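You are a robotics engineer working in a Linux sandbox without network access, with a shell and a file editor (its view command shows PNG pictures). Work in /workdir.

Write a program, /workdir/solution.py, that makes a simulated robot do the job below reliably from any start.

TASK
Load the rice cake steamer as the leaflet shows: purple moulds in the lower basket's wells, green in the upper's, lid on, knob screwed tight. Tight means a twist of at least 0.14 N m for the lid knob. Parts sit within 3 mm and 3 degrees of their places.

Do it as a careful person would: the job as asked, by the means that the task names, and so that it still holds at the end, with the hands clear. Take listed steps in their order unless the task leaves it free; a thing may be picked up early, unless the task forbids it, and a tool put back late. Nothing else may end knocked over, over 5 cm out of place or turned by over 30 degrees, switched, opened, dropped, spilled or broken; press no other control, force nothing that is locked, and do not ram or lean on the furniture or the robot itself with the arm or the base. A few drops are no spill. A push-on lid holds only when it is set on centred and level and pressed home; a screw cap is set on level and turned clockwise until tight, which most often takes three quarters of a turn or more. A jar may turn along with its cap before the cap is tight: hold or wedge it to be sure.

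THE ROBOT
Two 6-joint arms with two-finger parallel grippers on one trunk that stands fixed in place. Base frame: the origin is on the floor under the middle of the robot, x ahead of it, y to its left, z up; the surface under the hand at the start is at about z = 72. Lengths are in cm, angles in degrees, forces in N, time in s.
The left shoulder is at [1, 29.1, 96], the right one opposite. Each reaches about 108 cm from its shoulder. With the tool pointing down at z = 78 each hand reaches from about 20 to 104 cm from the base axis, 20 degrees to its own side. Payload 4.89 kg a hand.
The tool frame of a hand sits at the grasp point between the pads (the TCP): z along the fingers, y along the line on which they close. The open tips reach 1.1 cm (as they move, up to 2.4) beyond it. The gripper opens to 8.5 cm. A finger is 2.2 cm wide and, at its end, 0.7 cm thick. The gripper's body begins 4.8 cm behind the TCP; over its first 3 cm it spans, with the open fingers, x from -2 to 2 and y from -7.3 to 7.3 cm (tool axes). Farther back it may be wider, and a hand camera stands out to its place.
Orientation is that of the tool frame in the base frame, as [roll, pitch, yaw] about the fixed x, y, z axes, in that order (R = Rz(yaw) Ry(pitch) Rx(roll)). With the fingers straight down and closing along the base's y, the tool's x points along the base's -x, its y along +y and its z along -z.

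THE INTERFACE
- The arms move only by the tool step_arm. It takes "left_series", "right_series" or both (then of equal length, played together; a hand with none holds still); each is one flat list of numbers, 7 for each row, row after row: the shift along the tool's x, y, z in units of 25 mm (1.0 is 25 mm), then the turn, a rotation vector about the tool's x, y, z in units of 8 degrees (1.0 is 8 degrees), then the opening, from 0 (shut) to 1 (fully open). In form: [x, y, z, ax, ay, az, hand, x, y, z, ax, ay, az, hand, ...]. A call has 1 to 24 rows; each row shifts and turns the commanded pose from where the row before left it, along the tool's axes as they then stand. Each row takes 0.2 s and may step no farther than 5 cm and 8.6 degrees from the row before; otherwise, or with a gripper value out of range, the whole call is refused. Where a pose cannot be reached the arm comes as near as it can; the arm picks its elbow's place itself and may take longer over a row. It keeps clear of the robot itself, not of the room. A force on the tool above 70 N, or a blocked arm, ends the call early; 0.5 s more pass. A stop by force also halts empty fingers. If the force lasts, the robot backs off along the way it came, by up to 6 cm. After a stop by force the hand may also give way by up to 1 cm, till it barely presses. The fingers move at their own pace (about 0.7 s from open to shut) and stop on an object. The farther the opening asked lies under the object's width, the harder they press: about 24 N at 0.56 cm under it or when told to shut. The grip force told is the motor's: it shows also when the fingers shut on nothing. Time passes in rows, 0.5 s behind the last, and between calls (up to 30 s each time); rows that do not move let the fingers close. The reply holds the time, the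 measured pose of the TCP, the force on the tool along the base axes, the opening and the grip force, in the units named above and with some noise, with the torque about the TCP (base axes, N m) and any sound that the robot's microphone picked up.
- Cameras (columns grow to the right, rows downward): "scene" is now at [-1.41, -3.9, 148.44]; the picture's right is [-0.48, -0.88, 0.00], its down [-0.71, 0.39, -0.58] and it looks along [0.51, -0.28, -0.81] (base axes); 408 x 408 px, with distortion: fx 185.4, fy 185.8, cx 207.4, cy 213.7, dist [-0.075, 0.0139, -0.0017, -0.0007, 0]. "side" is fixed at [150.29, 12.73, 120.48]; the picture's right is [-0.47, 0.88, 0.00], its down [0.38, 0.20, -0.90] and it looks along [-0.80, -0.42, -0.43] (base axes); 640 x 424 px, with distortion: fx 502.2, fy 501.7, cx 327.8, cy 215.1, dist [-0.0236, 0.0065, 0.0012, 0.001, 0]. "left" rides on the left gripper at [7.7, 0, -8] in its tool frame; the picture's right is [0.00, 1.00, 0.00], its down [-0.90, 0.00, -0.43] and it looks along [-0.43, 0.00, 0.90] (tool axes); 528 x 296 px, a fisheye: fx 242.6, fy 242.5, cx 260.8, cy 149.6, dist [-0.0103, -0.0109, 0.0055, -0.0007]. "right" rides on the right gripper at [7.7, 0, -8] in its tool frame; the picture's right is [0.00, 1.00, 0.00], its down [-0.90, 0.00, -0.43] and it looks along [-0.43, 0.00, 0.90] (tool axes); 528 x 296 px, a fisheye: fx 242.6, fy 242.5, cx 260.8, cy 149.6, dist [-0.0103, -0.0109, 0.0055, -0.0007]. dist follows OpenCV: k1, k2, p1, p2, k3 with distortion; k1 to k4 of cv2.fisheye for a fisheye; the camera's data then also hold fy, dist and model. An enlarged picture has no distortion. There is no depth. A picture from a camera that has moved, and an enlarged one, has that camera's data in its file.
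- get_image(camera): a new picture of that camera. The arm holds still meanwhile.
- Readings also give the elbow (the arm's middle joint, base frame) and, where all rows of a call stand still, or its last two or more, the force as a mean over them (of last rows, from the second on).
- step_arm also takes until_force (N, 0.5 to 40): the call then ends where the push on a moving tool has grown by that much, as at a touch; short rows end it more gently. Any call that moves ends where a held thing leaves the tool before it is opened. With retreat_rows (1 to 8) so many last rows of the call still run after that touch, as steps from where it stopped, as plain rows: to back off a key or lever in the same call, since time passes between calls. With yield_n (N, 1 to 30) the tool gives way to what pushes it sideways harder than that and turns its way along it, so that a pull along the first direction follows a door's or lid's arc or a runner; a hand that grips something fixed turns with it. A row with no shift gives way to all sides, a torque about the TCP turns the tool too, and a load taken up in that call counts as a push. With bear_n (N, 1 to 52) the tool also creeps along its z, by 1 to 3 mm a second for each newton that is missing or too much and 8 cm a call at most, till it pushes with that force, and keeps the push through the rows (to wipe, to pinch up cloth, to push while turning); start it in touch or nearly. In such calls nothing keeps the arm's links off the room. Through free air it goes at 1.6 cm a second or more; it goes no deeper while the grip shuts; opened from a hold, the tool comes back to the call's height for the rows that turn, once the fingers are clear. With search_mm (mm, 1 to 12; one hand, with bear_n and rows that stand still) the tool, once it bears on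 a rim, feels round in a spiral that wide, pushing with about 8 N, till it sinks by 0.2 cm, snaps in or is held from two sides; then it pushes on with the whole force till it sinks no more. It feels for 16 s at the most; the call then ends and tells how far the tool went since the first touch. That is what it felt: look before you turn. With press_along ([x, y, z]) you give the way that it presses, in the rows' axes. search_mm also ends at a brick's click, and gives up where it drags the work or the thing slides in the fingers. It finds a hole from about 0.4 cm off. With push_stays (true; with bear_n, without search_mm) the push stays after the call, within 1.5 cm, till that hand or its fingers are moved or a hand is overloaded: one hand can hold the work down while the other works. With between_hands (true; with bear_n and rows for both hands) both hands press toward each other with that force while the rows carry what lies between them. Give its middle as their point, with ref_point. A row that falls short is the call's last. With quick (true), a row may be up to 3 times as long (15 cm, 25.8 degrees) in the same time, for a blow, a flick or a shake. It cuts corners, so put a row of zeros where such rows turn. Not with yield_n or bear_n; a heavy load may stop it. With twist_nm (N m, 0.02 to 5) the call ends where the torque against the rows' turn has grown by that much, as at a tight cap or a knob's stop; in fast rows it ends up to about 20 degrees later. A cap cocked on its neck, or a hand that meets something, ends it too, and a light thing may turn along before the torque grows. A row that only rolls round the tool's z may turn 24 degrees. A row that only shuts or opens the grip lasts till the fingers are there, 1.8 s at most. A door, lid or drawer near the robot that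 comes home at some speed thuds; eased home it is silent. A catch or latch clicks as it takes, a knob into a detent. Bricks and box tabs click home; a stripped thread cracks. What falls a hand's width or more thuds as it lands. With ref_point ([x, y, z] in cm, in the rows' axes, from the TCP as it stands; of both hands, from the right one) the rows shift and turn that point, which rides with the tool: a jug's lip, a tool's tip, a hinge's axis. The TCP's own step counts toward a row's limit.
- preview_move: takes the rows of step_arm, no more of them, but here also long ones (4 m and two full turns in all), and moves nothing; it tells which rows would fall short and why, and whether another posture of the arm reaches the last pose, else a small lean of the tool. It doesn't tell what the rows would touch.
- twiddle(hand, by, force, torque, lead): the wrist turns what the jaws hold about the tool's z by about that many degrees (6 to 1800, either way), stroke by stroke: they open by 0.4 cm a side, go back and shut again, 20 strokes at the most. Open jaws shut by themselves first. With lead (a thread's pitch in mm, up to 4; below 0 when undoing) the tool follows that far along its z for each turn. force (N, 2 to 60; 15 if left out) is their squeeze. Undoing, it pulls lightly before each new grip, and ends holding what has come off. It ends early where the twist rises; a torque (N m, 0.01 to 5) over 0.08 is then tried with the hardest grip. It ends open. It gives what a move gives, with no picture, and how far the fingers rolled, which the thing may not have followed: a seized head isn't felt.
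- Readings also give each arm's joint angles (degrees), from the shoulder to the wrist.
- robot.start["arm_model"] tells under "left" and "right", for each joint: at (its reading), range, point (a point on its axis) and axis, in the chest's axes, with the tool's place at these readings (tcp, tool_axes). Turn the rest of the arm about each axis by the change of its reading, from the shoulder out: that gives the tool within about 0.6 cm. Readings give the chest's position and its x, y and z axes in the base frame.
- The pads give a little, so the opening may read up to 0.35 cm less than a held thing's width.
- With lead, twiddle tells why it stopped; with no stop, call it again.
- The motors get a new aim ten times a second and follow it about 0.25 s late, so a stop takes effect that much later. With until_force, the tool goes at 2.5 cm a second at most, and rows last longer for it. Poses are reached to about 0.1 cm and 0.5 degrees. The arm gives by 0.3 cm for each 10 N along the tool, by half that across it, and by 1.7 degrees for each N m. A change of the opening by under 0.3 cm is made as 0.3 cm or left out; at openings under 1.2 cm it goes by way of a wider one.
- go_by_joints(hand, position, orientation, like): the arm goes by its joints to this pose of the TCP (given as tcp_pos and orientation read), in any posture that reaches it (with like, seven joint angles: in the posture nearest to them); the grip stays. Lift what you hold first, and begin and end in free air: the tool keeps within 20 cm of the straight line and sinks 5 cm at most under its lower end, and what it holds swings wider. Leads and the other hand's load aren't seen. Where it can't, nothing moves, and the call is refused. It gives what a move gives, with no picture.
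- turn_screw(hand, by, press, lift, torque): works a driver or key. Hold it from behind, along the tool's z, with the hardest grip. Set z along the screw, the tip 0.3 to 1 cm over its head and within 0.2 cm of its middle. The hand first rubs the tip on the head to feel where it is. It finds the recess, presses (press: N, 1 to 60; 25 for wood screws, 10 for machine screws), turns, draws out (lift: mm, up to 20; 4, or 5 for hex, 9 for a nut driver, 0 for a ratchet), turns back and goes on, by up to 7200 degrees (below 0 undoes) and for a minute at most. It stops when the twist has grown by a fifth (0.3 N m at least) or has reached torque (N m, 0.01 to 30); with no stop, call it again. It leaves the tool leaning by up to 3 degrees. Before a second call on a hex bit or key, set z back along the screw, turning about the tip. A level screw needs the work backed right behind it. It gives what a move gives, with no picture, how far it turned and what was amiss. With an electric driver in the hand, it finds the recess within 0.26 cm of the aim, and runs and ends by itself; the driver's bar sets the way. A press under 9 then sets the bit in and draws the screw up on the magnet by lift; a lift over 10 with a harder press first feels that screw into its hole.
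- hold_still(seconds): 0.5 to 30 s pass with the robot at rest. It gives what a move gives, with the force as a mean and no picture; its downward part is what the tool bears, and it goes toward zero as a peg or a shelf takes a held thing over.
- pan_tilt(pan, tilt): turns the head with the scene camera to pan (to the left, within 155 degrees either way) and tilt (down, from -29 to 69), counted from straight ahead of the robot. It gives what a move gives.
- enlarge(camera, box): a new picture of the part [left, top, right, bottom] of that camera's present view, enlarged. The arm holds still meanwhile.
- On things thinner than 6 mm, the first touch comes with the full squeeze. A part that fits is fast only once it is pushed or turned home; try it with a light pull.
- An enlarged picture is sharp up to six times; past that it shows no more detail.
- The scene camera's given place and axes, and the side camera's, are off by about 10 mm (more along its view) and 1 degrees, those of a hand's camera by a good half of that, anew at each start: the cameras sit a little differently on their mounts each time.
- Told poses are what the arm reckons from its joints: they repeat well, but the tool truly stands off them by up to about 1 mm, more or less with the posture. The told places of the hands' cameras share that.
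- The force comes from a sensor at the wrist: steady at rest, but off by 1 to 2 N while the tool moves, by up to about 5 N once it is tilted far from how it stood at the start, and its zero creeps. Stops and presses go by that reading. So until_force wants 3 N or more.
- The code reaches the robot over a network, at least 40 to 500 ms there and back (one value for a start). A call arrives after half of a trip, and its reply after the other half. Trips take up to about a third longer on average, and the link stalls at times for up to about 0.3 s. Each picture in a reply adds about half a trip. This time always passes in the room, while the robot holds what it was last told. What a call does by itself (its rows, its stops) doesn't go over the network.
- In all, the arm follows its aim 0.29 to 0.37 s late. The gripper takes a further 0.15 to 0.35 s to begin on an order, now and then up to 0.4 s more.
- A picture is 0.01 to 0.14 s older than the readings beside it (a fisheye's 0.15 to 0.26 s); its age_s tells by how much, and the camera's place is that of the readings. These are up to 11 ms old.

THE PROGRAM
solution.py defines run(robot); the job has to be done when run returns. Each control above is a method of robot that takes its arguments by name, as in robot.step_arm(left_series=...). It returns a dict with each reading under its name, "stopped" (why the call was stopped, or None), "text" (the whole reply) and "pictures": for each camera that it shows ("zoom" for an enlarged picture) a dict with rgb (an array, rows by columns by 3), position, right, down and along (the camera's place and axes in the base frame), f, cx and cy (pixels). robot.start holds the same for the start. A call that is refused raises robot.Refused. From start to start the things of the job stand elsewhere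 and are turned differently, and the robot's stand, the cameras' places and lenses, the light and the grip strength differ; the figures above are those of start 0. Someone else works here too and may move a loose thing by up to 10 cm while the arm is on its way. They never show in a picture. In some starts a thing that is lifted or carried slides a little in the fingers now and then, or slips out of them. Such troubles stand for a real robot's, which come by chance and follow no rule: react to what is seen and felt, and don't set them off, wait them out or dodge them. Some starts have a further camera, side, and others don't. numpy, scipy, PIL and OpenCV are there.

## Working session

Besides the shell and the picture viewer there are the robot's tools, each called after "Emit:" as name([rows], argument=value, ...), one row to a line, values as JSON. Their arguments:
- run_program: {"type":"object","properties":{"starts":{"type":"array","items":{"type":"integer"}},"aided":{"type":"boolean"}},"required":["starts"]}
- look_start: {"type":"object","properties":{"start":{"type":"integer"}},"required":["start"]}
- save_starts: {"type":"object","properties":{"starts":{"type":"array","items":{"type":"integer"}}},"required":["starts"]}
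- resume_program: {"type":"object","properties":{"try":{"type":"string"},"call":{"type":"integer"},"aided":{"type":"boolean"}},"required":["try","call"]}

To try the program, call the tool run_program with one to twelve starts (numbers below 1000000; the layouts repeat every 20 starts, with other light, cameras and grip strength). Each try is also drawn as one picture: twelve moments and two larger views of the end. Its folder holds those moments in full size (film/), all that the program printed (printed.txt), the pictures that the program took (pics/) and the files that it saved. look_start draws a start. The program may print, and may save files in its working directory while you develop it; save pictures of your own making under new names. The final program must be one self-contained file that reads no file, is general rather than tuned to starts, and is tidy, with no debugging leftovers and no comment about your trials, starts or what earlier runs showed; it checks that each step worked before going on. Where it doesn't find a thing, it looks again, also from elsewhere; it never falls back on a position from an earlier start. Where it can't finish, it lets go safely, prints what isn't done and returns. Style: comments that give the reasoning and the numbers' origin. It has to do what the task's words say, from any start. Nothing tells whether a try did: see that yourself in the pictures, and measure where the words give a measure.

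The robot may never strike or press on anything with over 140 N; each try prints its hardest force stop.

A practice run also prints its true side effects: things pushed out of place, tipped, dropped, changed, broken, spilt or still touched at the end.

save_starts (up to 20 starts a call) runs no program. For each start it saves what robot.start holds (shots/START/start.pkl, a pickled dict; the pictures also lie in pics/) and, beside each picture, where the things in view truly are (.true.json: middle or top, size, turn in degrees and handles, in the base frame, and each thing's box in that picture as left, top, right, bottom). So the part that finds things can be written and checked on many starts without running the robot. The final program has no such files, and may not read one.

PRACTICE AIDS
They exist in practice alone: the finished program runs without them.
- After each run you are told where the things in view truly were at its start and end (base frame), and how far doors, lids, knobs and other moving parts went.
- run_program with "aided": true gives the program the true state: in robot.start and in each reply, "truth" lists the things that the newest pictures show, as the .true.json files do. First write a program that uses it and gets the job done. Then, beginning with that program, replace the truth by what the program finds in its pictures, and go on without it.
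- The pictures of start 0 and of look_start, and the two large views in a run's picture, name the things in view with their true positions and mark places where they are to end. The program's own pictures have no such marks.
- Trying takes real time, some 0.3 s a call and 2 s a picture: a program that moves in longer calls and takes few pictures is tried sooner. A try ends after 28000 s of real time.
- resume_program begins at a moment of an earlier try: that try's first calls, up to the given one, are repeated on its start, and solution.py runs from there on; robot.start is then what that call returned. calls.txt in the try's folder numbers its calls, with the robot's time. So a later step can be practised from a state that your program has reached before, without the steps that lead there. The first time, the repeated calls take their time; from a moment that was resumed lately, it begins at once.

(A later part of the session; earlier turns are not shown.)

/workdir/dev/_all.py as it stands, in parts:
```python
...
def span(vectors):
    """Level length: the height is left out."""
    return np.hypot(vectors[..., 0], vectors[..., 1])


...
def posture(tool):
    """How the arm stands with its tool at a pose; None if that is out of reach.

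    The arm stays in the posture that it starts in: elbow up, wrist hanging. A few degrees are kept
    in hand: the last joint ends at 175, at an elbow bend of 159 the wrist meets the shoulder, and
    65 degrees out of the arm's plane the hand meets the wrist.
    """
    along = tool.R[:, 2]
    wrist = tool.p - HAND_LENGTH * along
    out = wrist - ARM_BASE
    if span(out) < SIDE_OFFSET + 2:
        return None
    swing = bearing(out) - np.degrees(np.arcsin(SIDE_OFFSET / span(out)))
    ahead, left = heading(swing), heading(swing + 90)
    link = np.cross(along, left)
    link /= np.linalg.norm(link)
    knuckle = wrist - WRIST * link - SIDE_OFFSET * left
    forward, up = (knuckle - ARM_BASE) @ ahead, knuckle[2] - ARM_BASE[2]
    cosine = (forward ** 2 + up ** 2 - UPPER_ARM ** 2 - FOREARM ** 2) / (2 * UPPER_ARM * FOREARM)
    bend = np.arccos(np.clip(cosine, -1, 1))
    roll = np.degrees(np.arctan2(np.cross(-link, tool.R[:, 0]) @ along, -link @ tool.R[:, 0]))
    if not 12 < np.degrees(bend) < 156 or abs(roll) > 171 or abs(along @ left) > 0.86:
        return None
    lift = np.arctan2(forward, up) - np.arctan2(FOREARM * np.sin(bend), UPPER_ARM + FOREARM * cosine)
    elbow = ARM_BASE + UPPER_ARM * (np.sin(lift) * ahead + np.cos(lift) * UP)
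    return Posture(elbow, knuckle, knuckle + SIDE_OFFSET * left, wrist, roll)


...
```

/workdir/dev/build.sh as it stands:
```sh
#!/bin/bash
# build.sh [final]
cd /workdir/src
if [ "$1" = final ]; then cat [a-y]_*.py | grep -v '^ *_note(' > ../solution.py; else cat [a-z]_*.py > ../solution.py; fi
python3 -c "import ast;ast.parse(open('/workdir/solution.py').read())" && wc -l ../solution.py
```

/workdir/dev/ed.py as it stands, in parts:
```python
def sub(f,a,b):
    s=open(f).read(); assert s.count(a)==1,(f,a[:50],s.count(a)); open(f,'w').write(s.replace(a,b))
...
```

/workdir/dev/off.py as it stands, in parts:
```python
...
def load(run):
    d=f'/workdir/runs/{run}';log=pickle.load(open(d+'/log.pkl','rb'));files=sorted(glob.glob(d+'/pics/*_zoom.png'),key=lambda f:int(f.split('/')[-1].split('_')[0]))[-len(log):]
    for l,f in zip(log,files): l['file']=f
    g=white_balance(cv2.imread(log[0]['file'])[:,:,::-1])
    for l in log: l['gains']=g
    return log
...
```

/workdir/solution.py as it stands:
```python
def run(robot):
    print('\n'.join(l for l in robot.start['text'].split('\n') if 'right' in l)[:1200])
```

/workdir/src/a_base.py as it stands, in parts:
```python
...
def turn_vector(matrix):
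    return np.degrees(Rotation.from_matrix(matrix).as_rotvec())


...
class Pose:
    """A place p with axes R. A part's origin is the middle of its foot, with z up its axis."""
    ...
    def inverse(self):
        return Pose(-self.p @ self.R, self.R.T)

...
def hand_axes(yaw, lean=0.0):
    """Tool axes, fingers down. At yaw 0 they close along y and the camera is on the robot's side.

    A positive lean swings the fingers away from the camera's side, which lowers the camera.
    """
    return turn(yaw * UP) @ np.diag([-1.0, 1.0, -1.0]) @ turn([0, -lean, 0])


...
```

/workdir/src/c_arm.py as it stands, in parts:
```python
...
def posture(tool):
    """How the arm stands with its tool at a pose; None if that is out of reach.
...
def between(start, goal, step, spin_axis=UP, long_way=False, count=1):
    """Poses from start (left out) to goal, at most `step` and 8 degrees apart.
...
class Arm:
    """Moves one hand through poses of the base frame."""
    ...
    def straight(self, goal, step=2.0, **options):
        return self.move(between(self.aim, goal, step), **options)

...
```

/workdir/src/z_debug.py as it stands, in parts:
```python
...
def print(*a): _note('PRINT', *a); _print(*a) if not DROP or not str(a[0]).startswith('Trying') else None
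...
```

```bash
cd /workdir; cat src/f_job.py src/z_debug.py
```

```text
# ---------------------------------------------------------------------------------------------
# The leaflet's steps

TRIES = 6
SIDE = 55.0             # round the stack from its far side; from 45 on a leaning lid is in reach
STROKE = 280.0          # of the 350 degrees that the last joint can turn
TIGHT = 0.21            # N m: half as much again as the 0.14 asked for
KNOB_SINKS = 1.05       # from the stud's top to where the knob's foot meets the dome


class Job(Handler):
    def __init__(self, robot):
        super().__init__(robot)
        self.steps = [('the lower basket', self.add_cover, 'basket'),
                      ('the purple moulds', self.fill, 'purple'),
                      ('the upper basket', self.add_cover, 'basket'),
                      ('the green moulds', self.fill, 'green'),
                      ('the lid', self.add_cover, 'lid'),
                      ('the knob', self.add_knob)]

    def persist(self, step, *arguments):
        """Try a step till it works; after trouble, the hand is cleared first."""
        for attempt in range(1, TRIES + 1):
            try:
                if attempt > 1:
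                    self.clear_hand()
                return step(*arguments)
            except Trouble as trouble:
                if attempt == TRIES:
                    raise Failure(trouble) from trouble
                print(f'Trying again: {trouble}.')

    def fetch_lid(self):
        """Bring the lid nearer if the forearm could not get down to it over the full stack."""
        room, lid = self.room, self.find('lid')
        room.stack.append(Part('basket', self.cover_seat().raised(1.0)))
        grip = self.choose_grip(lid)
        room.stack.pop()
        if grip is None:
            self.pick(lid)
            # Within 97 cm of the arm's base the lid needs so little lean that the wrist stays high.
            self.set_down(lid.pose.p, reach=(45, 97))

    def swing_in(self, hover):
        """Bring a lid from beyond the stack round to its side. If it fell off the far side of the
        rim, it would lean there with its stud out of the arm's reach."""
        middle = (self.arm.aim * self.held.pose).p - self.top().pose.p
        angle = wrap(bearing(middle) - bearing(self.top().pose.p - ARM_BASE))
        if abs(angle) < SIDE and span(middle) > 2 * PAN_RADIUS:
            aside = hover.raised(2 * PAN_RADIUS + 1, heading(bearing(middle) - angle + SIDE))
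            if self.room.room_for(aside, self.hand(), self.room.solids()) > 1.0:
                self.travel(aside)

    def place_cover(self, kind):
        part = self.find_upright(kind)
        if self.room.stands(part):      # else it has fallen onto the stack, and hides it
            if self.dropped and self.room.stack[-1].kind in COLOURS:    # it may have hit a mould
                self.fill(self.room.stack[-1].kind)
            view = self.locate_stack()
            if self.top().kind == 'pot':    # its rim is a poorer mark than steam holes: look twice
                first = self.top().pose
                self.locate_stack([view])
                second = self.top().pose
                if span(second.p - first.p) < 0.4:
                    self.shift_stack(between(first, second, 9.0, count=2)[0])
        self.pick(part, self.cover_seat() if kind == 'basket' else None)
        seat = self.spin_for(self.cover_seat(), 4.0) if kind == 'lid' else self.cover_seat()
        hover = (seat * self.held.pose.inverse()).raised(NESTING + 2.5)
        if kind == 'lid':
            self.swing_in(hover)
        self.travel(hover)
        for _ in range(2):      # it may slide between the look and the landing
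            if self.measure_held() and self.seats(seat, NESTING):
                break
            self.check(self.back_off(3.0))
        else:
            raise Trouble(f'the {part} does not sit')
        cover = Part(kind, seat)
        self.room.stack.append(cover)
        self.let_go(6.0)
        self.room.stack.pop()
        self.lost.append(cover)         # until it has been seen in its place
        pose = self.refit(self.look_at(seat(HEIGHT[kind] * UP), 20), cover)
        if pose is None or span(pose.p - seat.p) > 0.4 or abs(wrap(pose.yaw - seat.yaw)) > 2.0:
            raise Trouble(f'the {part} is not in its place')
        self.lost.remove(cover)
        self.room.stack.append(Part(kind, pose))

    def add_cover(self, kind):
        """Set a basket or the lid on the stack."""
        if kind == 'basket' and self.top().kind == 'basket':
            self.persist(self.fetch_lid)
        self.persist(self.place_cover, kind)

    def place_mould(self, colour, well):
        self.pick(self.find_upright(colour))
        basket, failed = self.top(), []
        for _ in range(4):
            seat = self.spin_for(Pose(basket.pose(well)), 6.0, failed)
            self.travel((seat * self.held.pose.inverse()).raised(HEIGHT['basket'] + 1.5))
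            pose = self.refit(self.look(), basket)
            if pose is None or span(pose.p - basket.pose.p) > 1.0:
                self.locate_stack()
                continue
            self.shift_stack(pose)
            seat = Pose(basket.pose(well), seat.R)
            if self.measure_held() and self.seats(seat, WELL_DEPTH):
                self.room.stack.append(Part(colour, seat))
                return self.let_go(7.0)
            failed.append(seat)
            self.check(self.back_off(5.0))
        raise Trouble(f'the {self.held} does not sit')

    def check_wells(self, colour):
        """Look into the basket from two sides. Moulds that do not sit are to be taken out again."""
        basket, views = self.top(), []
        self.locate_stack()
        for _ in range(2):
            view = self.look_at(basket.middle, 21, 20, views, 7.5)
            pose = self.refit(view, basket)
            if pose is None:
                raise Trouble('the basket was not seen')
            # Seen against the basket, the moulds are free of the arm's own error.
            view.camera = basket.pose * pose.inverse() * view.camera
            views.append(view)
        for mould in [part for part in self.room.stack if part.kind == colour]:
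            pose, support = fit_edges(views, colour, mould.pose, LOOSE)
            _note('well', pose.p - mould.pose.p, round(pose.tilt, 1), round(support, 2))
            if support < 0.4 or pose.tilt > 6 or np.linalg.norm(pose.p - mould.pose.p) > 0.45:
                print(f'A {mould} does not sit in its well.')
                self.room.stack.remove(mould)
                self.lost.append(mould)

    def empty_wells(self, colour):
        moulds = [part for part in self.room.stack if part.kind == colour]
        return [well for well in WELLS
                if all(span(mould.pose.p - self.top().pose(well)) > 2 for mould in moulds)]

    def fill(self, colour):
        for _ in range(3):
            for well in self.empty_wells(colour):
                self.persist(self.place_mould, colour, well)
            self.persist(self.check_wells, colour)
            if not self.empty_wells(colour):
                self.dropped = False
                return
        raise Failure(f'not every {name(colour)} sits in its well')

    def stud(self):
        """The tip of the lid's stud."""
        return self.top().pose(HEIGHT['lid'] * UP)

    def wound_back(self):
        """The hand's axes from which a stroke uses the middle of the last joint's range."""
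        # The wrist hangs beside the arm's plane, which puts that middle 12 degrees to the right.
        return hand_axes(bearing(self.stud() - ARM_BASE) - 12 + STROKE / 2)

    def start_knob(self):
        """Set the knob on the stud and give it its first stroke."""
        arm, knob = self.arm, self.find_upright('knob')
        self.locate_stack()
        self.pick(knob)
        stud = self.stud()
        seat = upright(stud, bearing(self.wound_back()[:, 1]) - bearing(self.held.pose.R[1]))
        self.travel((seat * self.held.pose.inverse()).raised(1.5))
        if not self.measure_held():
            raise Trouble('the knob was not seen in the hand')
        # It lands on the stud's tip or, with the tip in its bore, on the thread 0.7 cm lower.
        if self.lower(seat * self.held.pose.inverse(), 0.3, KNOB_SINKS) is None:
            raise Trouble('the stud was not felt under the knob')
        # The thread may catch from here on, and the knob must not be lifted: the lid would follow.
        self.held = None
        self.room.stack.append(Part('knob', Pose(stud - KNOB_SINKS * UP)))
        # The hand may lean, so it goes round the stud and presses straight down.
        on_stud = Pose(stud).inverse() * arm.aim
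        poses = [upright(stud, -angle) * on_stud for angle in np.arange(8, STROKE + 1, 8)]
        down = [float(value) for value in -UP @ arm.aim.R]
        arm.play(poses, bear_n=8, twist_nm=0.1, press_along=down)
        arm.grip(JAWS['knob'].open)
        self.check(self.back_off(4.0))

    def screw_down(self):
        """Turn the knob till it is tight; gives the twist. Pressing keeps the lid from turning."""
        arm, jaws = self.arm, JAWS['knob']
        grip = Pose(self.stud() + 2.5 * UP, self.wound_back())      # the pads are on its head
        arm.opening = jaws.open
        self.travel(grip.raised(4.0))
        blocked = arm.feel(grip, 0.5, 6.0) is not None
        arm.move([arm.aim])
        for _ in range(9):      # four turns take it home, that is five strokes
            zero = arm.read('torque')[2]
            if blocked or abs(arm.grip(0.0) - jaws.held) > 0.3:
                self.lost.append(self.room.stack.pop())
                raise Trouble('the knob has not stayed on the stud')
            if arm.roll(STROKE, 14, bear_n=8, twist_nm=0.1):
                break
            arm.grip(jaws.release)
            self.check(arm.move(between(arm.aim, grip, 1.0, long_way=True)))
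        # The last degrees go in small steps, with the twist read at rest.
        for _ in range(8):
            arm.play([arm.aim * upright((0, 0, 0), 4)] * 3, bear_n=10)
            twist = abs(arm.read('torque')[2] - zero)
            if twist > TIGHT:
                return twist
        raise Trouble('the knob does not get tight')

    def fit_knob(self):
        if self.room.stack[-1].kind == 'knob':      # an earlier try has got it onto the stud
            self.locate_stack()
        else:
            self.start_knob()
        twist = self.screw_down()
        self.clear_hand()
        self.locate_stack()
        knob = self.room.stack[-1]
        view = self.look_at(knob.middle, 16, 45, size=3.0)
        pose, support = fit_edges([view], 'knob', knob.pose, DOWNWARD)
        _note('knobfit', pose.p - knob.pose.p, support)
        if support < 0.4 or pose.p[2] - knob.pose.p[2] > 0.4:
            raise Trouble('the knob is not down on the lid')
        print(f'The knob is tight at {twist:.2f} N m.')

    def add_knob(self):
        self.persist(self.fit_knob)

    def do(self):
        self.persist(self.park_left_arm)
        self.persist(self.survey)
        while self.steps:
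            _, step, *arguments = self.steps[0]
            step(*arguments)
            self.steps.pop(0)

    def withdraw(self):
        """Put down or let go of whatever is held, and leave the hand high above the table."""
        try:
            self.clear_hand()
        except Trouble:
            if self.held:       # no free spot: lower it till it rests on what is under it
                self.arm.feel(self.arm.aim.raised(self.room.table - self.arm.aim.p[2]), 0.3)
                self.let_go(8.0)
        self.back_off(max(SURVEY_HEIGHT - self.arm.aim.p[2], 0))


def run(robot):
    job = Job(robot)
    try:
        job.do()
        print('The steamer is loaded and closed.')
    except (Failure, robot.Refused) as failure:
        print(f'Stopped: {failure}. Not done: {", ".join(step[0] for step in job.steps)}.')
    job.withdraw()


# ==== development only ====
import pickle, traceback, sys, os
np.set_printoptions(precision=2, suppress=True, linewidth=170)
DROP = {'basket': 0, 'lid': 1, 'knob': 3, 'seed': 3, 'late': 6}   #DROP
if DROP: TRIES = 10
_KIND = {'steamer pot': 'pot', 'steamer basket': 'basket', 'steamer lid': 'lid', 'lid knob': 'knob', 'purple cake mould': 'purple', 'green cake mould': 'green'}
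_LOG, _NOTES, _S = [], [], {'truth': None, 'n': 0, 't': 0, 'drops': 0}
def _note(*a): _NOTES.append(f"[{_S['n']} t{_S['t']:.0f}] " + ' '.join(str(x) for x in a))
class _Spy:
    def __init__(s, robot): s._r = robot; s.start = robot.start; s.Refused = robot.Refused
    def __getattr__(s, name):
        f = getattr(s._r, name)
        def g(**k):
            r = f(**k); _S['n'] += 1; _S['t'] = r.get('t', _S['t'])
            if name == 'enlarge': _S['truth'] = r.get('truth'); _S['pic'] = r['pictures']['zoom']
            extra = [l for l in r['text'].split('\n') if ('sound' in l.lower() or 'hear' in l.lower())]
            if r.get('stopped') and 'as much as was asked' not in r['stopped'] or extra: _note('STOP', (r.get('stopped') or '')[:80], extra, r.get('right_tcp_pos'), r.get('right_gripper_width'))
            return r
        return g
def _err(kind, pose):
    T = [t for t in _S['truth'] or [] if _KIND.get(t['name']) == kind]
    if not T: return ''
    c = pose(HEIGHT[kind] / 2 * UP); t = min(T, key=lambda t: np.linalg.norm(t['centre'] - c))
    return f"err {c - t['centre']} tilt {pose.tilt:.1f}/{t['tilt']}" + (f" yaw {wrap(pose.yaw - t['yaw']):.1f}" if kind in PANS else '')
def _wrap(name, after):
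    f = getattr(Job, name)
    def g(self, *a, **k):
        r = f(self, *a, **k); after(self, r, *a); return r
    setattr(Job, name, g)
def _look(self, v, *a):
    st = [f.name for f in traceback.extract_stack() if f.name not in ('g', '_look', 'look_at')]
    _LOG.append(dict(n=_S['n'], pic={k: x for k, x in _S['pic'].items() if k != 'rgb'}, p=v.tool.p, R=v.tool.R, w=self.arm.width, truth=_S['truth'], tag='/'.join(st[-2:]),
        mount=(self.mount.p, self.mount.R), table=self.room.table, held=self.held and (self.held.kind, self.held.pose.p, self.held.pose.R), leaflet=self.room.leaflet and (self.room.leaflet.p, self.room.leaflet.R), ground=self.room.ground,
        parts=[(q.kind, q.pose.p, q.pose.R, q in self.room.stack) for q in self.room.loose + self.room.stack]))
_wrap('look', _look)
_wrap('refit', lambda s, r, v, p, *a: (p.kind in LARGE or not r) and _note('refit', p.kind, r and _err(p.kind, r)))
_wrap('measure_held', lambda s, r: _note('held', s.held.kind, r, s.held.pose.p, round(180 - s.held.pose.tilt, 1), _err(s.held.kind, s.arm.pose * s.held.pose)))
_wrap('pick', lambda s, r, p, *a: _note('picked', p.kind, p.pose.p, _err(p.kind, p.pose), s.held.pose.p, round(180 - s.held.pose.tilt, 1), s.arm.width))
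_wrap('lower', lambda s, r, tool, *a: _note('lowered', r and round(r, 2), s.arm.pose.p - tool.p, s.arm.read('force')))
_wrap('track_down', lambda s, r, l: _note('tracked', l.kind, l.middle, '->', [(p.middle, _err(p.kind, p.pose)) for p in s.room.loose[-1:] if p.kind == l.kind], len(s.room.loose)))
_wrap('screw_down', lambda s, r: _note('screwed', r, s.arm.pose.p - s.stud(), s.arm.read('torque')))
_wrap('survey', lambda s, r: _note('survey', s.mount.p, turn_vector(s.mount.R), round(s.room.table, 2), ''.join(sorted(p.kind[0] for p in s.room.loose)), s.room.leaflet.p))
_travel = Job.travel
def _dropping_travel(self, goal):
    rng = _S['rng']
    st = [f.name for f in traceback.extract_stack()]
    key = self.held and self.held.kind
    if self.held and 'set_down' not in st and not self.lost and _S.get(key, 0) < DROP.get(key, 0) and ('swing_in' not in st or rng.random() < 0.3):
        _S[key] = _S.get(key, 0) + 1
        way = self.room.route(self.arm.aim, goal, self.hand(), self.held.pose); k = rng.integers(max(len(way) - DROP.get('late', 99), 1), len(way) + 1); arm = self.arm
        tip = rng.choice(DROP.get('tip', [0])) if self.held.kind not in LARGE else 0
        arm.play(way[:max(k - 2, 0)]) if k > 2 else None
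        if tip:
            arm.play(way[max(k - 2, 0):k]); g = arm.aim * Pose(R=turn([0, tip, 0])); g = g.raised(2.0)
            if self.room.room_for(g, self.hand(), self.room.solids()) > 1: arm.straight(g)
            arm.grip(self.held_width + 1.5)
        else:
            arm.opening = self.held_width + 2.0; arm.play(way[max(k - 2, 0):k + 1])
        arm.move([arm.aim] * 3); _note('DROPPED', self.held.kind, k, len(way), tip, (arm.pose * self.held.pose).p); self.back_off(5); arm.grip(0); self.check()
    return _travel(self, goal)
Job.travel = _dropping_travel
_print = print
def print(*a): _note('PRINT', *a); _print(*a) if not DROP or not str(a[0]).startswith('Trying') else None
_run = run
def run(robot):
    _S['rng'] = np.random.default_rng(int(abs(sum(robot.start['right_tcp_pos']) * 100)) + DROP.get('seed', 0))
    try: _run(_Spy(robot))
    except Exception: _note(traceback.format_exc()); _print(traceback.format_exc()[-600:])
    finally:
        pickle.dump(_LOG, open('log.pkl', 'wb')); open('notes.txt', 'w').write('\n'.join(_NOTES) + '\n')
```

```bash
cd /workdir; cat src/a_base.py; cat dev/ed.py; cat dev/rep.sh; cat dev/fin.py
```

```text
"""Load the rice cake steamer with the right arm, guided by its hand camera.

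The leaflet's steps are: a basket on the pot, five purple moulds into its wells, the second
basket on the first, five green moulds, the lid, the knob. All handles end in line, and the odd
well of each basket points to the leaflet.

Every part is looked at just before it is gripped, measured again in the hand just before it is
set down, lowered till it is felt to sit, and looked at once more after it has been let go.
Lengths are in cm, angles in degrees, forces in N.
"""
import heapq
from collections import namedtuple
from itertools import islice, product

import cv2
import numpy as np
from scipy.ndimage import gaussian_filter1d
from scipy.optimize import least_squares
from scipy.spatial import cKDTree
from scipy.spatial.transform import Rotation


class Trouble(Exception):
    """A step has not worked, and is worth another look and another try."""


class Failure(Exception):
    """The job cannot be finished."""


# ---------------------------------------------------------------------------------------------
# Geometry

UP = np.array([0.0, 0.0, 1.0])


def turn(vector):
    """The rotation matrix of a rotation vector in degrees."""
    return Rotation.from_rotvec(np.radians(vector)).as_matrix()


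def turn_vector(matrix):
    return np.degrees(Rotation.from_matrix(matrix).as_rotvec())


def heading(angle):
    """Level unit vectors at these angles from x."""
    a = np.radians(angle)
    return np.stack([np.cos(a), np.sin(a), np.zeros_like(a)], axis=-1)


def bearing(vector):
    return np.degrees(np.arctan2(vector[1], vector[0]))


def wrap(angle):
    return (angle + 180.0) % 360.0 - 180.0


def span(vectors):
    """Level length: the height is left out."""
    return np.hypot(vectors[..., 0], vectors[..., 1])


def angle_between(a, b):
    return np.degrees(np.arctan2(np.linalg.norm(np.cross(a, b)), a @ b))


def box_corners(xs, ys, zs):
    return np.array(list(product(xs, ys, zs)), float)


class Pose:
    """A place p with axes R. A part's origin is the middle of its foot, with z up its axis."""

    def __init__(self, p=(0, 0, 0), R=None):
        self.p = np.array(p, float)
        self.R = np.eye(3) if R is None else R

    def __mul__(self, other):
        return Pose(self(other.p), self.R @ other.R)

    def __call__(self, points):
        return self.p + np.asarray(points, float) @ self.R.T

    def inverse(self):
        return Pose(-self.p @ self.R, self.R.T)

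    def nudged(self, change):
        """Shifted by change[:3] and turned about its origin by change[3:], in base axes."""
        return Pose(self.p + change[:3], turn(change[3:]) @ self.R)

    def raised(self, height, way=UP):
        return Pose(self.p + height * way, self.R)

    @property
    def yaw(self):
        return bearing(self.R[:, 0])

    @property
    def tilt(self):
        return angle_between(self.R[:, 2], UP)


def upright(p, yaw=0.0):
    return Pose(p, turn(yaw * UP))


def hand_axes(yaw, lean=0.0):
    """Tool axes, fingers down. At yaw 0 they close along y and the camera is on the robot's side.

    A positive lean swings the fingers away from the camera's side, which lowers the camera.
    """
    return turn(yaw * UP) @ np.diag([-1.0, 1.0, -1.0]) @ turn([0, -lean, 0])


# ---------------------------------------------------------------------------------------------
# The parts. Sizes were measured in calibrated hand-camera pictures and by touch; heights count
# from a part's foot.

TABLE_GUESS = 72.0          # from the robot's description; the calibration measures it
PAN_RADIUS = 8.5            # pot and baskets alike
PAN_WALL = 0.4
NESTING = 0.7               # the foot of a basket or the lid sinks this far into the rim below
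HANDLE_END, HANDLE_WIDTH = 10.3, 3.9
HANDLE_DROP, HANDLE_THICKNESS = 1.55, 0.8       # the handle's top lies this far under the rim
FLOOR = 0.4                 # a basket's floor
WELL_DEPTH = 0.6
WELLS = 4.6 * heading(90 + 72 * np.arange(5)) + FLOOR * UP
ROW_PITCH = 0.646           # between rows of steam holes, which run from handle to handle
DOME_TOP = 2.7              # the lid without its stud
LEAFLET_WIDTH, LEAFLET_DEPTH, LEAFLET_HEIGHT = 42.0, 19.3, 26.5
LEAFLET_SETBACK = 13.5      # of its top edge behind its foot edge
COLOURS = ('purple', 'green')
PANS = ('pot', 'basket')
LARGE = (*PANS, 'lid')

# Circles (radius, height) on each part's surface, from the foot up.
UNDERSIDE = ((2.6, 0.0), (5.3, 0.0), (8.0, 0.0), (PAN_RADIUS, NESTING))
MOULD = ((1.3, 0.0), (1.95, 2.6), (1.95, 2.8))
PROFILE = {'pot': (*UNDERSIDE, (PAN_RADIUS, 5.4)), 'basket': (*UNDERSIDE, (PAN_RADIUS, 4.8)),
           'lid': (*UNDERSIDE, (8.55, 0.95), (6.0, 1.85), (3.0, 2.5), (0.3, 3.9)),
           'knob': ((1.05, 0.0), (1.05, 1.1), (1.62, 1.55), (1.62, 2.45), (1.1, 2.7)),
           'purple': MOULD, 'green': MOULD}
RADIUS = {kind: max(radius for radius, _ in circles) for kind, circles in PROFILE.items()}
HEIGHT = {kind: circles[-1][1] for kind, circles in PROFILE.items()}


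def steam_holes():
    """A hexagonal grid on the basket's floor, out to 7.2 cm, that keeps 2.3 cm from the wells."""
    holes = np.array([[(i + j % 2 / 2) * ROW_PITCH * 2 / 3 ** 0.5, j * ROW_PITCH, FLOOR]
                      for i, j in product(range(-12, 13), repeat=2)])
    return holes[(span(holes) < 7.2) & (span(holes[:, None] - WELLS).min(axis=1) > 2.28)]


HOLES = steam_holes()

# A circle on a part that shows as an edge, where `cue` rises (sign 1) or falls (-1) outward.
# It shows only where the line of sight passes inside or outside the listed (radius, height)s.
Edge = namedtuple('Edge', 'radius height cue sign inside outside', defaults=((), ()))


def mould_edges(colour):
    rim, lip, batter, foot = (1.95, 2.8), (1.74, 2.8), (1.66, 2.33), (1.32, 0.24)
    return [Edge(*rim, colour, -1, outside=[foot]),
            Edge(*foot, colour + ' wall', -1, outside=[rim]),
            Edge(*lip, colour + ' batter', -1, inside=[batter]),
            Edge(*batter, colour + ' batter', -1, inside=[lip])]


def knob_edges():
    crown, skirt, foot = (1.59, 2.45), (1.59, 1.5), (1.05, 0.0)
    return [Edge(*crown, 'black', -1, outside=[skirt]), Edge(*foot, 'black', -1, outside=[skirt]),
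            Edge(*skirt, 'black', -1, outside=[crown, foot])]


EDGES = {'pot': [Edge(8.49, 5.33, 'steel', -1)], 'basket': [Edge(8.49, 4.73, 'steel', -1)],
         'lid': [Edge(8.55, 0.75, 'steel', -1)], 'knob': knob_edges(),
         'purple': mould_edges('purple'), 'green': mould_edges('green')}


def pieces(kind):
    """Points on a part's convex pieces, in its own frame: the body, and a bar for the handles."""
    body = np.vstack([radius * heading(np.arange(0, 360, 15)) + height * UP
                      for radius, height in PROFILE[kind]])
    top = HEIGHT[kind] - HANDLE_DROP
    bar = box_corners((-HANDLE_END, HANDLE_END), (-HANDLE_WIDTH / 2, 0, HANDLE_WIDTH / 2),
                      (top - HANDLE_THICKNESS, top))
    return [body, bar] if kind in PANS else [body]


def hull(kind):
    return np.vstack(pieces(kind))


def name(kind):
    return kind + ' mould' * (kind in COLOURS)


class Part:
    def __init__(self, kind, pose, weight=0.0):
        self.kind, self.pose = kind, pose
        self.weight = weight        # how good the sighting was that the pose comes from
        self.tried = []             # the hand's axes in the grips tried on it so far

    def __str__(self):
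        return name(self.kind)

    @property
    def middle(self):
        return self.pose(HEIGHT[self.kind] / 2 * UP)

    @property
    def points(self):
        return self.pose(hull(self.kind))

    @property
    def askew(self):
        return self.pose.tilt > 1.0

    def solids(self):
        """The part as upright rings: rows of (x, y, inner radius, outer radius, bottom, top)."""
        if self.askew:
            return np.array([[x, y, 0, 0.3, z - 0.3, z + 0.3] for x, y, z in self.points])
        radius, height = RADIUS[self.kind], HEIGHT[self.kind]
        rings = [(0, 0, 0, radius, 0, height)]
        if self.kind == 'lid':
            rings = [(0, 0, 0, radius, 0, 1.5), (0, 0, 0, 6.5, 0, DOME_TOP), (0, 0, 0, 0.3, 0, height)]
        elif self.kind in PANS:
            rings = [(0, 0, radius - PAN_WALL, radius, 0, height),
                     (0, 0, 0, radius, 0, FLOOR + WELL_DEPTH)]
            rings += [(x, y, 0, 1.2, 0, height - HANDLE_DROP)
                      for x in (-9.3, 9.3) for y in (-1.1, 1.1)]
        rings = np.array(rings, float)
        rings[:, :2] = self.pose(rings[:, :3] * (1, 1, 0))[:, :2]
        rings[:, 4:] += self.pose.p[2]
        return rings
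def sub(f,a,b):
    s=open(f).read(); assert s.count(a)==1,(f,a[:50],s.count(a)); open(f,'w').write(s.replace(a,b))
def between(f,a,b,new):
    s=open(f).read(); i=s.index(a); j=s.index(b,i); open(f,'w').write(s[:i]+new+s[j:])
A,B,C,D,E_,F,Z=['/workdir/src/'+n+'.py' for n in 'a_base b_vision c_arm d_scout e_handler f_job z_debug'.split()]
#!/bin/bash
# rep.sh run-prefix : the eventful lines of the notes
for d in /workdir/runs/$1_start*; do echo "== $(basename $d)"; grep -E "DROPPED|tracked|PRINT|STOP|Trace|Error|File|outlines|False" $d/notes.txt | grep -v -E "torque grew|slipped from" | sed -e 's/np.float64//g; s/array//g; s/stopped in row [0-9]* (right hand)://; s/; the commanded pose//; s/  */ /g' | cut -c1-${2:-150}; done
# final errors from the last truth seen in each run's log
from off import *
for d in sorted(glob.glob(f'/workdir/runs/{sys.argv[1]}_start*')):
    L=pickle.load(open(d+'/log.pkl','rb'));T={}
    S=[l for l in L if l['truth']]
    if not S: continue
    def last(kind,z):
        for l in S[::-1]:
            c=[t for t in l['truth'] if KIND.get(t['name'])==kind and abs(t['centre'][2]-z)<.35]
            if len(c)>=(5 if kind in COLOURS else 1): return c
    pot=last('pot',74.7)[0];b1=last('basket',79.1)[0];b2=last('basket',83.2)[0];lid=last('lid',86.8)[0]
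    c=lambda t:np.array(t['centre'][:2])
    def wells(b,ms,ref=None):
        W=upright(np.r_[c(b),0],b['yaw'])(WELLS)[:,:2];return np.array([np.linalg.norm(W-c(m),axis=1).min() for m in ms])
    P,G=last('purple',78.5),last('green',82.6)
    print(d[-8:],'b1',c(b1)-c(pot),round(wrap(b1['yaw']-pot['yaw']),1),'b2',c(b2)-c(b1),round(wrap(b2['yaw']-b1['yaw']),1),'lid',c(lid)-c(b2),'P',wells(b1,P).max().round(2),'G',wells(b2,G).max().round(2),'| pot: b2',np.linalg.norm(c(b2)-c(pot)).round(2),'lid',np.linalg.norm(c(lid)-c(pot)).round(2),wells(pot,P).max().round(2),wells(pot,G).max().round(2))
print(pot)
```

```bash
cd /workdir; cat src/a_base.py src/b_vision.py src/c_arm.py > solution.py; cat >> solution.py <<'EOF'

def run(robot):
    import pickle
    arm = Arm(robot, 'right'); out = []
    arm.straight(Pose((45, -35, 106), hand_axes(0)), 4.0)
    for z in (76, 88, 101, 108):
        for x in (18, 22, 26, 30, 35):
            for y in (-62, -54, -46, -38, -28):
                for yaw, lean in ((0, 0), (0, -25), (180, -25)):
                    goal = Pose((x, y, z), hand_axes(yaw - 30 * (yaw > 0) - 60 * 0, lean))
                    P = posture(goal)
                    if P is None: continue
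                    way = between(arm.aim, goal, 12.0)
                    way = way[::max(len(way) // 6, 1)] + [goal]
                    s = []
                    for b, p in zip([arm.aim] + way, way):
                        row = b.inverse() * p
                        s += [*(row.p / 2.5), *(turn_vector(row.R) / 8), 1.0]
                    try: t = robot.preview_move(right_series=[float(v) for v in s])['text']
                    except robot.Refused as e: t = 'REF ' + str(e)
                    out.append((x, y, z, yaw, lean, len(way), P.elbow, P.knuckle, P.wrist, t))
    pickle.dump(out, open('probe.pkl', 'wb'))
    print(len(out), out[0][-1])
EOF
```

```text
(no output)
```

Emit:
run_program(starts=[0], aided=true)

```text
start 0: the program ran to its end; ended at 20 s after 186 calls; force stops 0; side effects: none; picture: runs/028_start0/film.png
truly, at the start (base frame, cm): steamer pot middle [72.0, -32.7, 74.7], turned -180.0 degrees; steamer basket middle [96.0, -35.2, 74.4], turned 146.0 degrees; purple cake mould middle [84.6, -13.7, 73.4], turned 46.0 degrees; purple cake mould middle [92.3, -18.3, 73.4], turned 155.0 degrees; purple cake mould middle [61.3, -17.7, 73.4], turned -158.0 degrees; purple cake mould middle [70.8, -12.0, 73.4], turned -73.0 degrees; purple cake mould middle [54.3, -18.4, 73.4], turned -86.0 degrees; steamer basket middle [47.6, -35.7, 74.4], turned -145.0 degrees; green cake mould middle [53.9, -12.3, 73.4], turned -174.0 degrees; green cake mould middle [74.6, -20.5, 73.4], turned 90.0 degrees; green cake mould middle [29.7, -17.2, 73.4], turned 1.0 degrees; green cake mould middle [35.8, -14.7, 73.4], turned 57.0 degrees; green cake mould middle [45.4, -12.4, 73.4], turned -64.0 degrees; steamer lid middle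 [107.1, -18.5, 73.9], turned 176.0 degrees; lid knob middle [43.6, -53.0, 73.4], turned 131.0 degrees; steamer leaflet middle [73.2, -54.2, 85.3], turned 180.0 degrees
truly, at the end (base frame, cm): steamer pot middle [72.0, -32.7, 74.7], turned -180.0 degrees; steamer basket middle [96.0, -35.2, 74.4], turned 146.0 degrees; purple cake mould middle [84.6, -13.7, 73.4], turned 46.0 degrees; purple cake mould middle [92.3, -18.3, 73.4], turned 155.0 degrees; purple cake mould middle [61.3, -17.7, 73.4], turned -158.0 degrees; purple cake mould middle [70.8, -12.0, 73.4], turned -73.0 degrees; purple cake mould middle [54.3, -18.4, 73.4], turned -86.0 degrees; steamer basket middle [47.6, -35.7, 74.4], turned -145.0 degrees; green cake mould middle [53.9, -12.3, 73.4], turned -174.0 degrees; green cake mould middle [74.6, -20.5, 73.4], turned 90.0 degrees; green cake mould middle [29.7, -17.2, 73.4], turned 1.0 degrees; green cake mould middle [35.8, -14.7, 73.4], turned 57.0 degrees; green cake mould middle [45.4, -12.4, 73.4], turned -64.0 degrees; steamer lid middle [107.1, -18.5, 73.9], turned 176.0 degrees; lid knob middle [43.6, -53.0, 73.4], turned 131.0 degrees; steamer leaflet middle [73.2, -54.2, 85.3], turned 180.0 degrees
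185 every row is in reach
```

```bash
cd /workdir; python3 - <<'EOF'
import pickle, numpy as np
np.set_printoptions(precision=1, suppress=True)
o=pickle.load(open('runs/028_start0/probe.pkl','rb'))
bad=[r for r in o if 'every row' not in r[-1]]
print(len(bad))
for r in bad[:60]: print(r[:6], r[6], r[7], r[8], r[-1][:150].replace('\n',' '))
good=[r for r in o if 'every row' in r[-1]]
good.sort(key=lambda r:-r[6][1])
for r in good[:25]: print(r[:5], r[6], r[7],r[8])
EOF
```

```text
20
(18, -46, 88, 0, -25, 5) [-12.8 -22.2 128.6] [ 11.9 -48.3 113. ] [ 28.2 -46.  109.9] right hand would fall short: row 4, 5 (row 4: the arm would meet the robot's body; short by 3.9 cm and 3.0 degrees; no clear posture reaches the last 
(18, -38, 88, 0, -25, 5) [-18.6 -29.9 128.5] [ 14.  -46.  113.8] [ 28.2 -38.  109.9] right hand would fall short: row 4, 5 (row 4: the arm would meet the robot's body; short by 2.3 cm and 2.0 degrees; no clear posture reaches the last 
(22, -28, 88, 0, 0, 4) [-24.2 -43.1 125.9] [ 12.5 -41.8 112.2] [ 22.  -28.  112.2] right hand would fall short: row 3, 4 (row 3: the arm would meet the robot's body; short by 1.9 cm and 0.0 degrees; no clear posture reaches the last 
(18, -54, 101, 0, 0, 4) [ 10.7  -4.7 115.8] [  5.9 -42.4 125.2] [ 18.  -54.  125.2] right hand would fall short: row 3, 4 (row 3: the arm would meet the robot's body; short by 8.2 cm and 0.0 degrees; no clear posture reaches the last 
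(18, -38, 101, 0, -25, 5) [-21.1 -28.7 125.9] [ 14.  -46.  126.8] [ 28.2 -38.  122.9] right hand would fall short: row 4, 5 (row 4: the arm would meet the robot's body; short by 1.4 cm and 1.0 degrees; no clear posture reaches the last 
(22, -62, 101, 180, -25, 8) [ 24.5  -8.2 113.9] [  6.2 -41.7 122.8] [ 13.1 -56.9 122.9] right hand would fall short: row 5, 6, 7, 8 (row 5: the arm would meet the robot's body; short by 0.6 cm and 2.0 degrees; another posture of the arm r
(22, -46, 101, 0, 0, 4) [ -8.1  -6.5 114.7] [  5.9 -41.6 125.2] [ 22.  -46.  125.2] right hand would fall short: row 3, 4 (row 3: the arm would meet the robot's body; short by 2.2 cm and 0.0 degrees; no clear posture reaches the last 
(22, -38, 101, 0, 0, 3) [-23.1 -17.3 114.7] [  5.7 -41.8 125.2] [ 22.  -38.  125.2] right hand would fall short: row 2, 3 (row 2: the arm would meet the robot's body; short by 0.9 cm and 0.0 degrees; no clear posture reaches the last 
(26, -62, 101, 180, -25, 8) [ 11.8  -6.4 118.5] [  5.5 -45.  121.3] [ 17.1 -56.9 122.9] right hand would fall short: row 6, 7, 8 (row 6: joint 6 at its end (1 is at the shoulder); short by 2.2 cm and 10.0 degrees; another posture of the a
(30, -62, 101, 180, -25, 8) [  2.4 -10.  123.7] [  6.8 -48.8 120.3] [ 21.1 -56.9 122.9] right hand would fall short: row 6, 7, 8 (row 6: joint 6 at its end (1 is at the shoulder); short by 1.0 cm and 4.0 degrees; another posture of the ar
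(30, -54, 101, 180, -25, 8) [ -1.9  -4.4 114.1] [  6.1 -42.3 120. ] [ 21.1 -48.9 122.9] right hand would fall short: row 7, 8 (row 7: joint 6 at its end (1 is at the shoulder); short by 3.4 cm and 20.0 degrees; no clear posture reaches th
(35, -62, 101, 180, -25, 8) [ -3.5 -17.6 129.5] [ 10.3 -53.  119.5] [ 26.1 -56.9 122.9] right hand would fall short: row 7, 8 (row 7: joint 6 at its end (1 is at the shoulder); short by 4.1 cm and 21.0 degrees; another posture of the arm 
(35, -54, 101, 180, -25, 8) [-10.8 -15.3 124.5] [  9.9 -48.2 119.1] [ 26.1 -48.9 122.9] right hand would fall short: row 7, 8 (row 7: joint 6 at its end (1 is at the shoulder); short by 2.0 cm and 14.0 degrees; another posture of the arm 
(22, -62, 108, 180, -25, 8) [ 23.8  -9.3 116.5] [  6.2 -41.7 129.8] [ 13.1 -56.9 129.9] right hand would fall short: row 6, 7, 8 (row 6: the arm would meet the robot's body; short by 5.6 cm and 24.0 degrees; another posture of the arm rea
(22, -46, 108, 0, 0, 4) [ -7.5  -7.9 117.4] [  5.9 -41.6 132.2] [ 22.  -46.  132.2] right hand would fall short: row 3, 4 (row 3: the arm would meet the robot's body; short by 1.7 cm and 0.0 degrees; no clear posture reaches the last 
(26, -62, 108, 180, -25, 8) [ 11.7  -7.2 119.8] [  5.5 -45.  128.3] [ 17.1 -56.9 129.9] right hand would fall short: row 6, 7, 8 (row 6: joint 6 at its end (1 is at the shoulder); short by 2.2 cm and 10.0 degrees; another posture of the a
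(30, -62, 108, 180, -25, 8) [  2.4 -10.  123.7] [  6.8 -48.8 127.3] [ 21.1 -56.9 129.9] right hand would fall short: row 6, 7, 8 (row 6: joint 6 at its end (1 is at the shoulder); short by 1.0 cm and 4.0 degrees; another posture of the ar
(30, -54, 108, 180, -25, 8) [ -1.7  -5.4 116.2] [  6.1 -42.3 127. ] [ 21.1 -48.9 129.9] right hand would fall short: row 7, 8 (row 7: joint 6 at its end (1 is at the shoulder); short by 3.3 cm and 20.0 degrees; another posture of the arm 
(35, -62, 108, 180, -25, 8) [ -3.9 -16.5 128.5] [ 10.3 -53.  126.5] [ 26.1 -56.9 129.9] right hand would fall short: row 7, 8 (row 7: joint 6 at its end (1 is at the shoulder); short by 4.1 cm and 21.0 degrees; another posture of the arm 
(35, -54, 108, 180, -25, 8) [-10.9 -15.  124.1] [  9.9 -48.2 126.1] [ 26.1 -48.9 129.9] right hand would fall short: row 7, 8 (row 7: joint 6 at its end (1 is at the shoulder); short by 1.9 cm and 14.0 degrees; another posture of the arm 
(18, -54, 108, 0, 0) [ 10.5  -6.1 118.2] [  5.9 -42.4 132.2] [ 18.  -54.  132.2]
(22, -54, 101, 0, 0) [ -0.6  -8.5 121.3] [  6.9 -46.8 125.2] [ 22.  -54.  125.2]
(22, -54, 108, 0, 0) [ -0.4  -9.5 122.6] [  6.9 -46.8 132.2] [ 22.  -54.  132.2]
(18, -62, 101, 0, 0) [  8.2 -12.  126. ] [  5.3 -51.1 125.2] [ 18.  -62.  125.2]
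(18, -62, 108, 0, 0) [  8.1 -12.4 126.4] [  5.3 -51.1 132.2] [ 18.  -62.  132.2]
(26, -54, 101, 0, 0) [ -6.2 -14.5 126. ] [  9.7 -50.3 125.2] [ 26.  -54.  125.2]
(26, -54, 108, 0, 0) [ -6.1 -14.9 126.4] [  9.7 -50.3 132.2] [ 26.  -54.  132.2]
(22, -62, 101, 0, 0) [  2.6 -15.  128.6] [  7.5 -53.7 125.2] [ 22.  -62.  125.2]
(22, -62, 108, 0, 0) [  2.6 -15.  128.6] [  7.5 -53.7 132.2] [ 22.  -62.  132.2]
(26, -46, 101, 0, 0) [-14.6 -15.3 121.9] [  9.3 -46.3 125.2] [ 26.  -46.  125.2]
(18, -62, 88, 0, 0) [  7.9 -16.  129.6] [  5.3 -51.1 112.2] [ 18.  -62.  112.2]
(26, -46, 108, 0, 0) [-14.  -16.1 123.1] [  9.3 -46.3 132.2] [ 26.  -46.  132.2]
(18, -54, 101, 0, -25) [ -7.5 -18.2 128.5] [ 11.8 -52.1 125.2] [ 28.2 -54.  122.9]
(26, -54, 88, 0, 0) [ -4.6 -18.2 129.6] [  9.7 -50.3 112.2] [ 26.  -54.  112.2]
(18, -54, 108, 0, -25) [ -7.5 -18.2 128.5] [ 11.8 -52.1 132.2] [ 28.2 -54.  129.9]
(22, -38, 108, 0, 0) [-22.  -18.3 117.4] [  5.7 -41.8 132.2] [ 22.  -38.  132.2]
(26, -62, 108, 0, 0) [ -1.  -18.8 130.9] [ 10.3 -56.3 132.2] [ 26.  -62.  132.2]
(26, -62, 101, 0, 0) [ -0.9 -19.2 131.2] [ 10.3 -56.3 125.2] [ 26.  -62.  125.2]
(18, -46, 101, 0, -25) [-15.  -19.8 125.6] [ 11.9 -48.3 126. ] [ 28.2 -46.  122.9]
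(18, -46, 108, 0, -25) [-14.6 -20.2 126.2] [ 11.9 -48.3 133. ] [ 28.2 -46.  129.9]
(30, -54, 108, 0, 0) [ -8.3 -20.4 129.7] [ 13.3 -53.  132.2] [ 30.  -54.  132.2]
(22, -62, 88, 0, 0) [  3.3 -20.5 132.6] [  7.5 -53.7 112.2] [ 22.  -62.  112.2]
(30, -54, 101, 0, 0) [ -8.2 -20.6 129.9] [ 13.3 -53.  125.2] [ 30.  -54.  125.2]
(18, -62, 108, 0, -25) [ -2.1 -21.2 132.2] [ 12.2 -57.7 131.6] [ 28.2 -62.  129.9]
(18, -62, 101, 0, -25) [ -1.8 -22.  132.7] [ 12.2 -57.7 124.6] [ 28.2 -62.  122.9]
```

```bash
cd /workdir/dev; python3 - <<'EOF'
from ed import *
sub(C,'''    The arm stays in the posture that it starts in: elbow up, wrist hanging. A few degrees are kept
    in hand: the last joint ends at 175, at an elbow bend of 159 the wrist meets the shoulder, and
    65 degrees out of the arm's plane the hand meets the wrist.
''','''    The arm stays in the posture that it starts in: elbow up, wrist hanging. A little is kept in
    hand at each limit: the last joint ends at 175 degrees, at an elbow bend of 159 the wrist meets
    the shoulder, 65 degrees out of the arm's plane the hand meets the wrist, and with the wrist
    18 cm from the first axis the elbow swings back against the robot's head.
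''')
sub(C,"    if span(out) < SIDE_OFFSET + 2:\n","    if span(out) < 20:\n")
sub(Z,"DROP = {'basket': 0, 'lid': 1, 'knob': 3, 'seed': 3, 'late': 6}   #DROP","DROP = {'basket': 1, 'lid': 1, 'knob': 2, 'seed': 5}   #DROP")
EOF
./build.sh
```

```text
2036 ../solution.py
```

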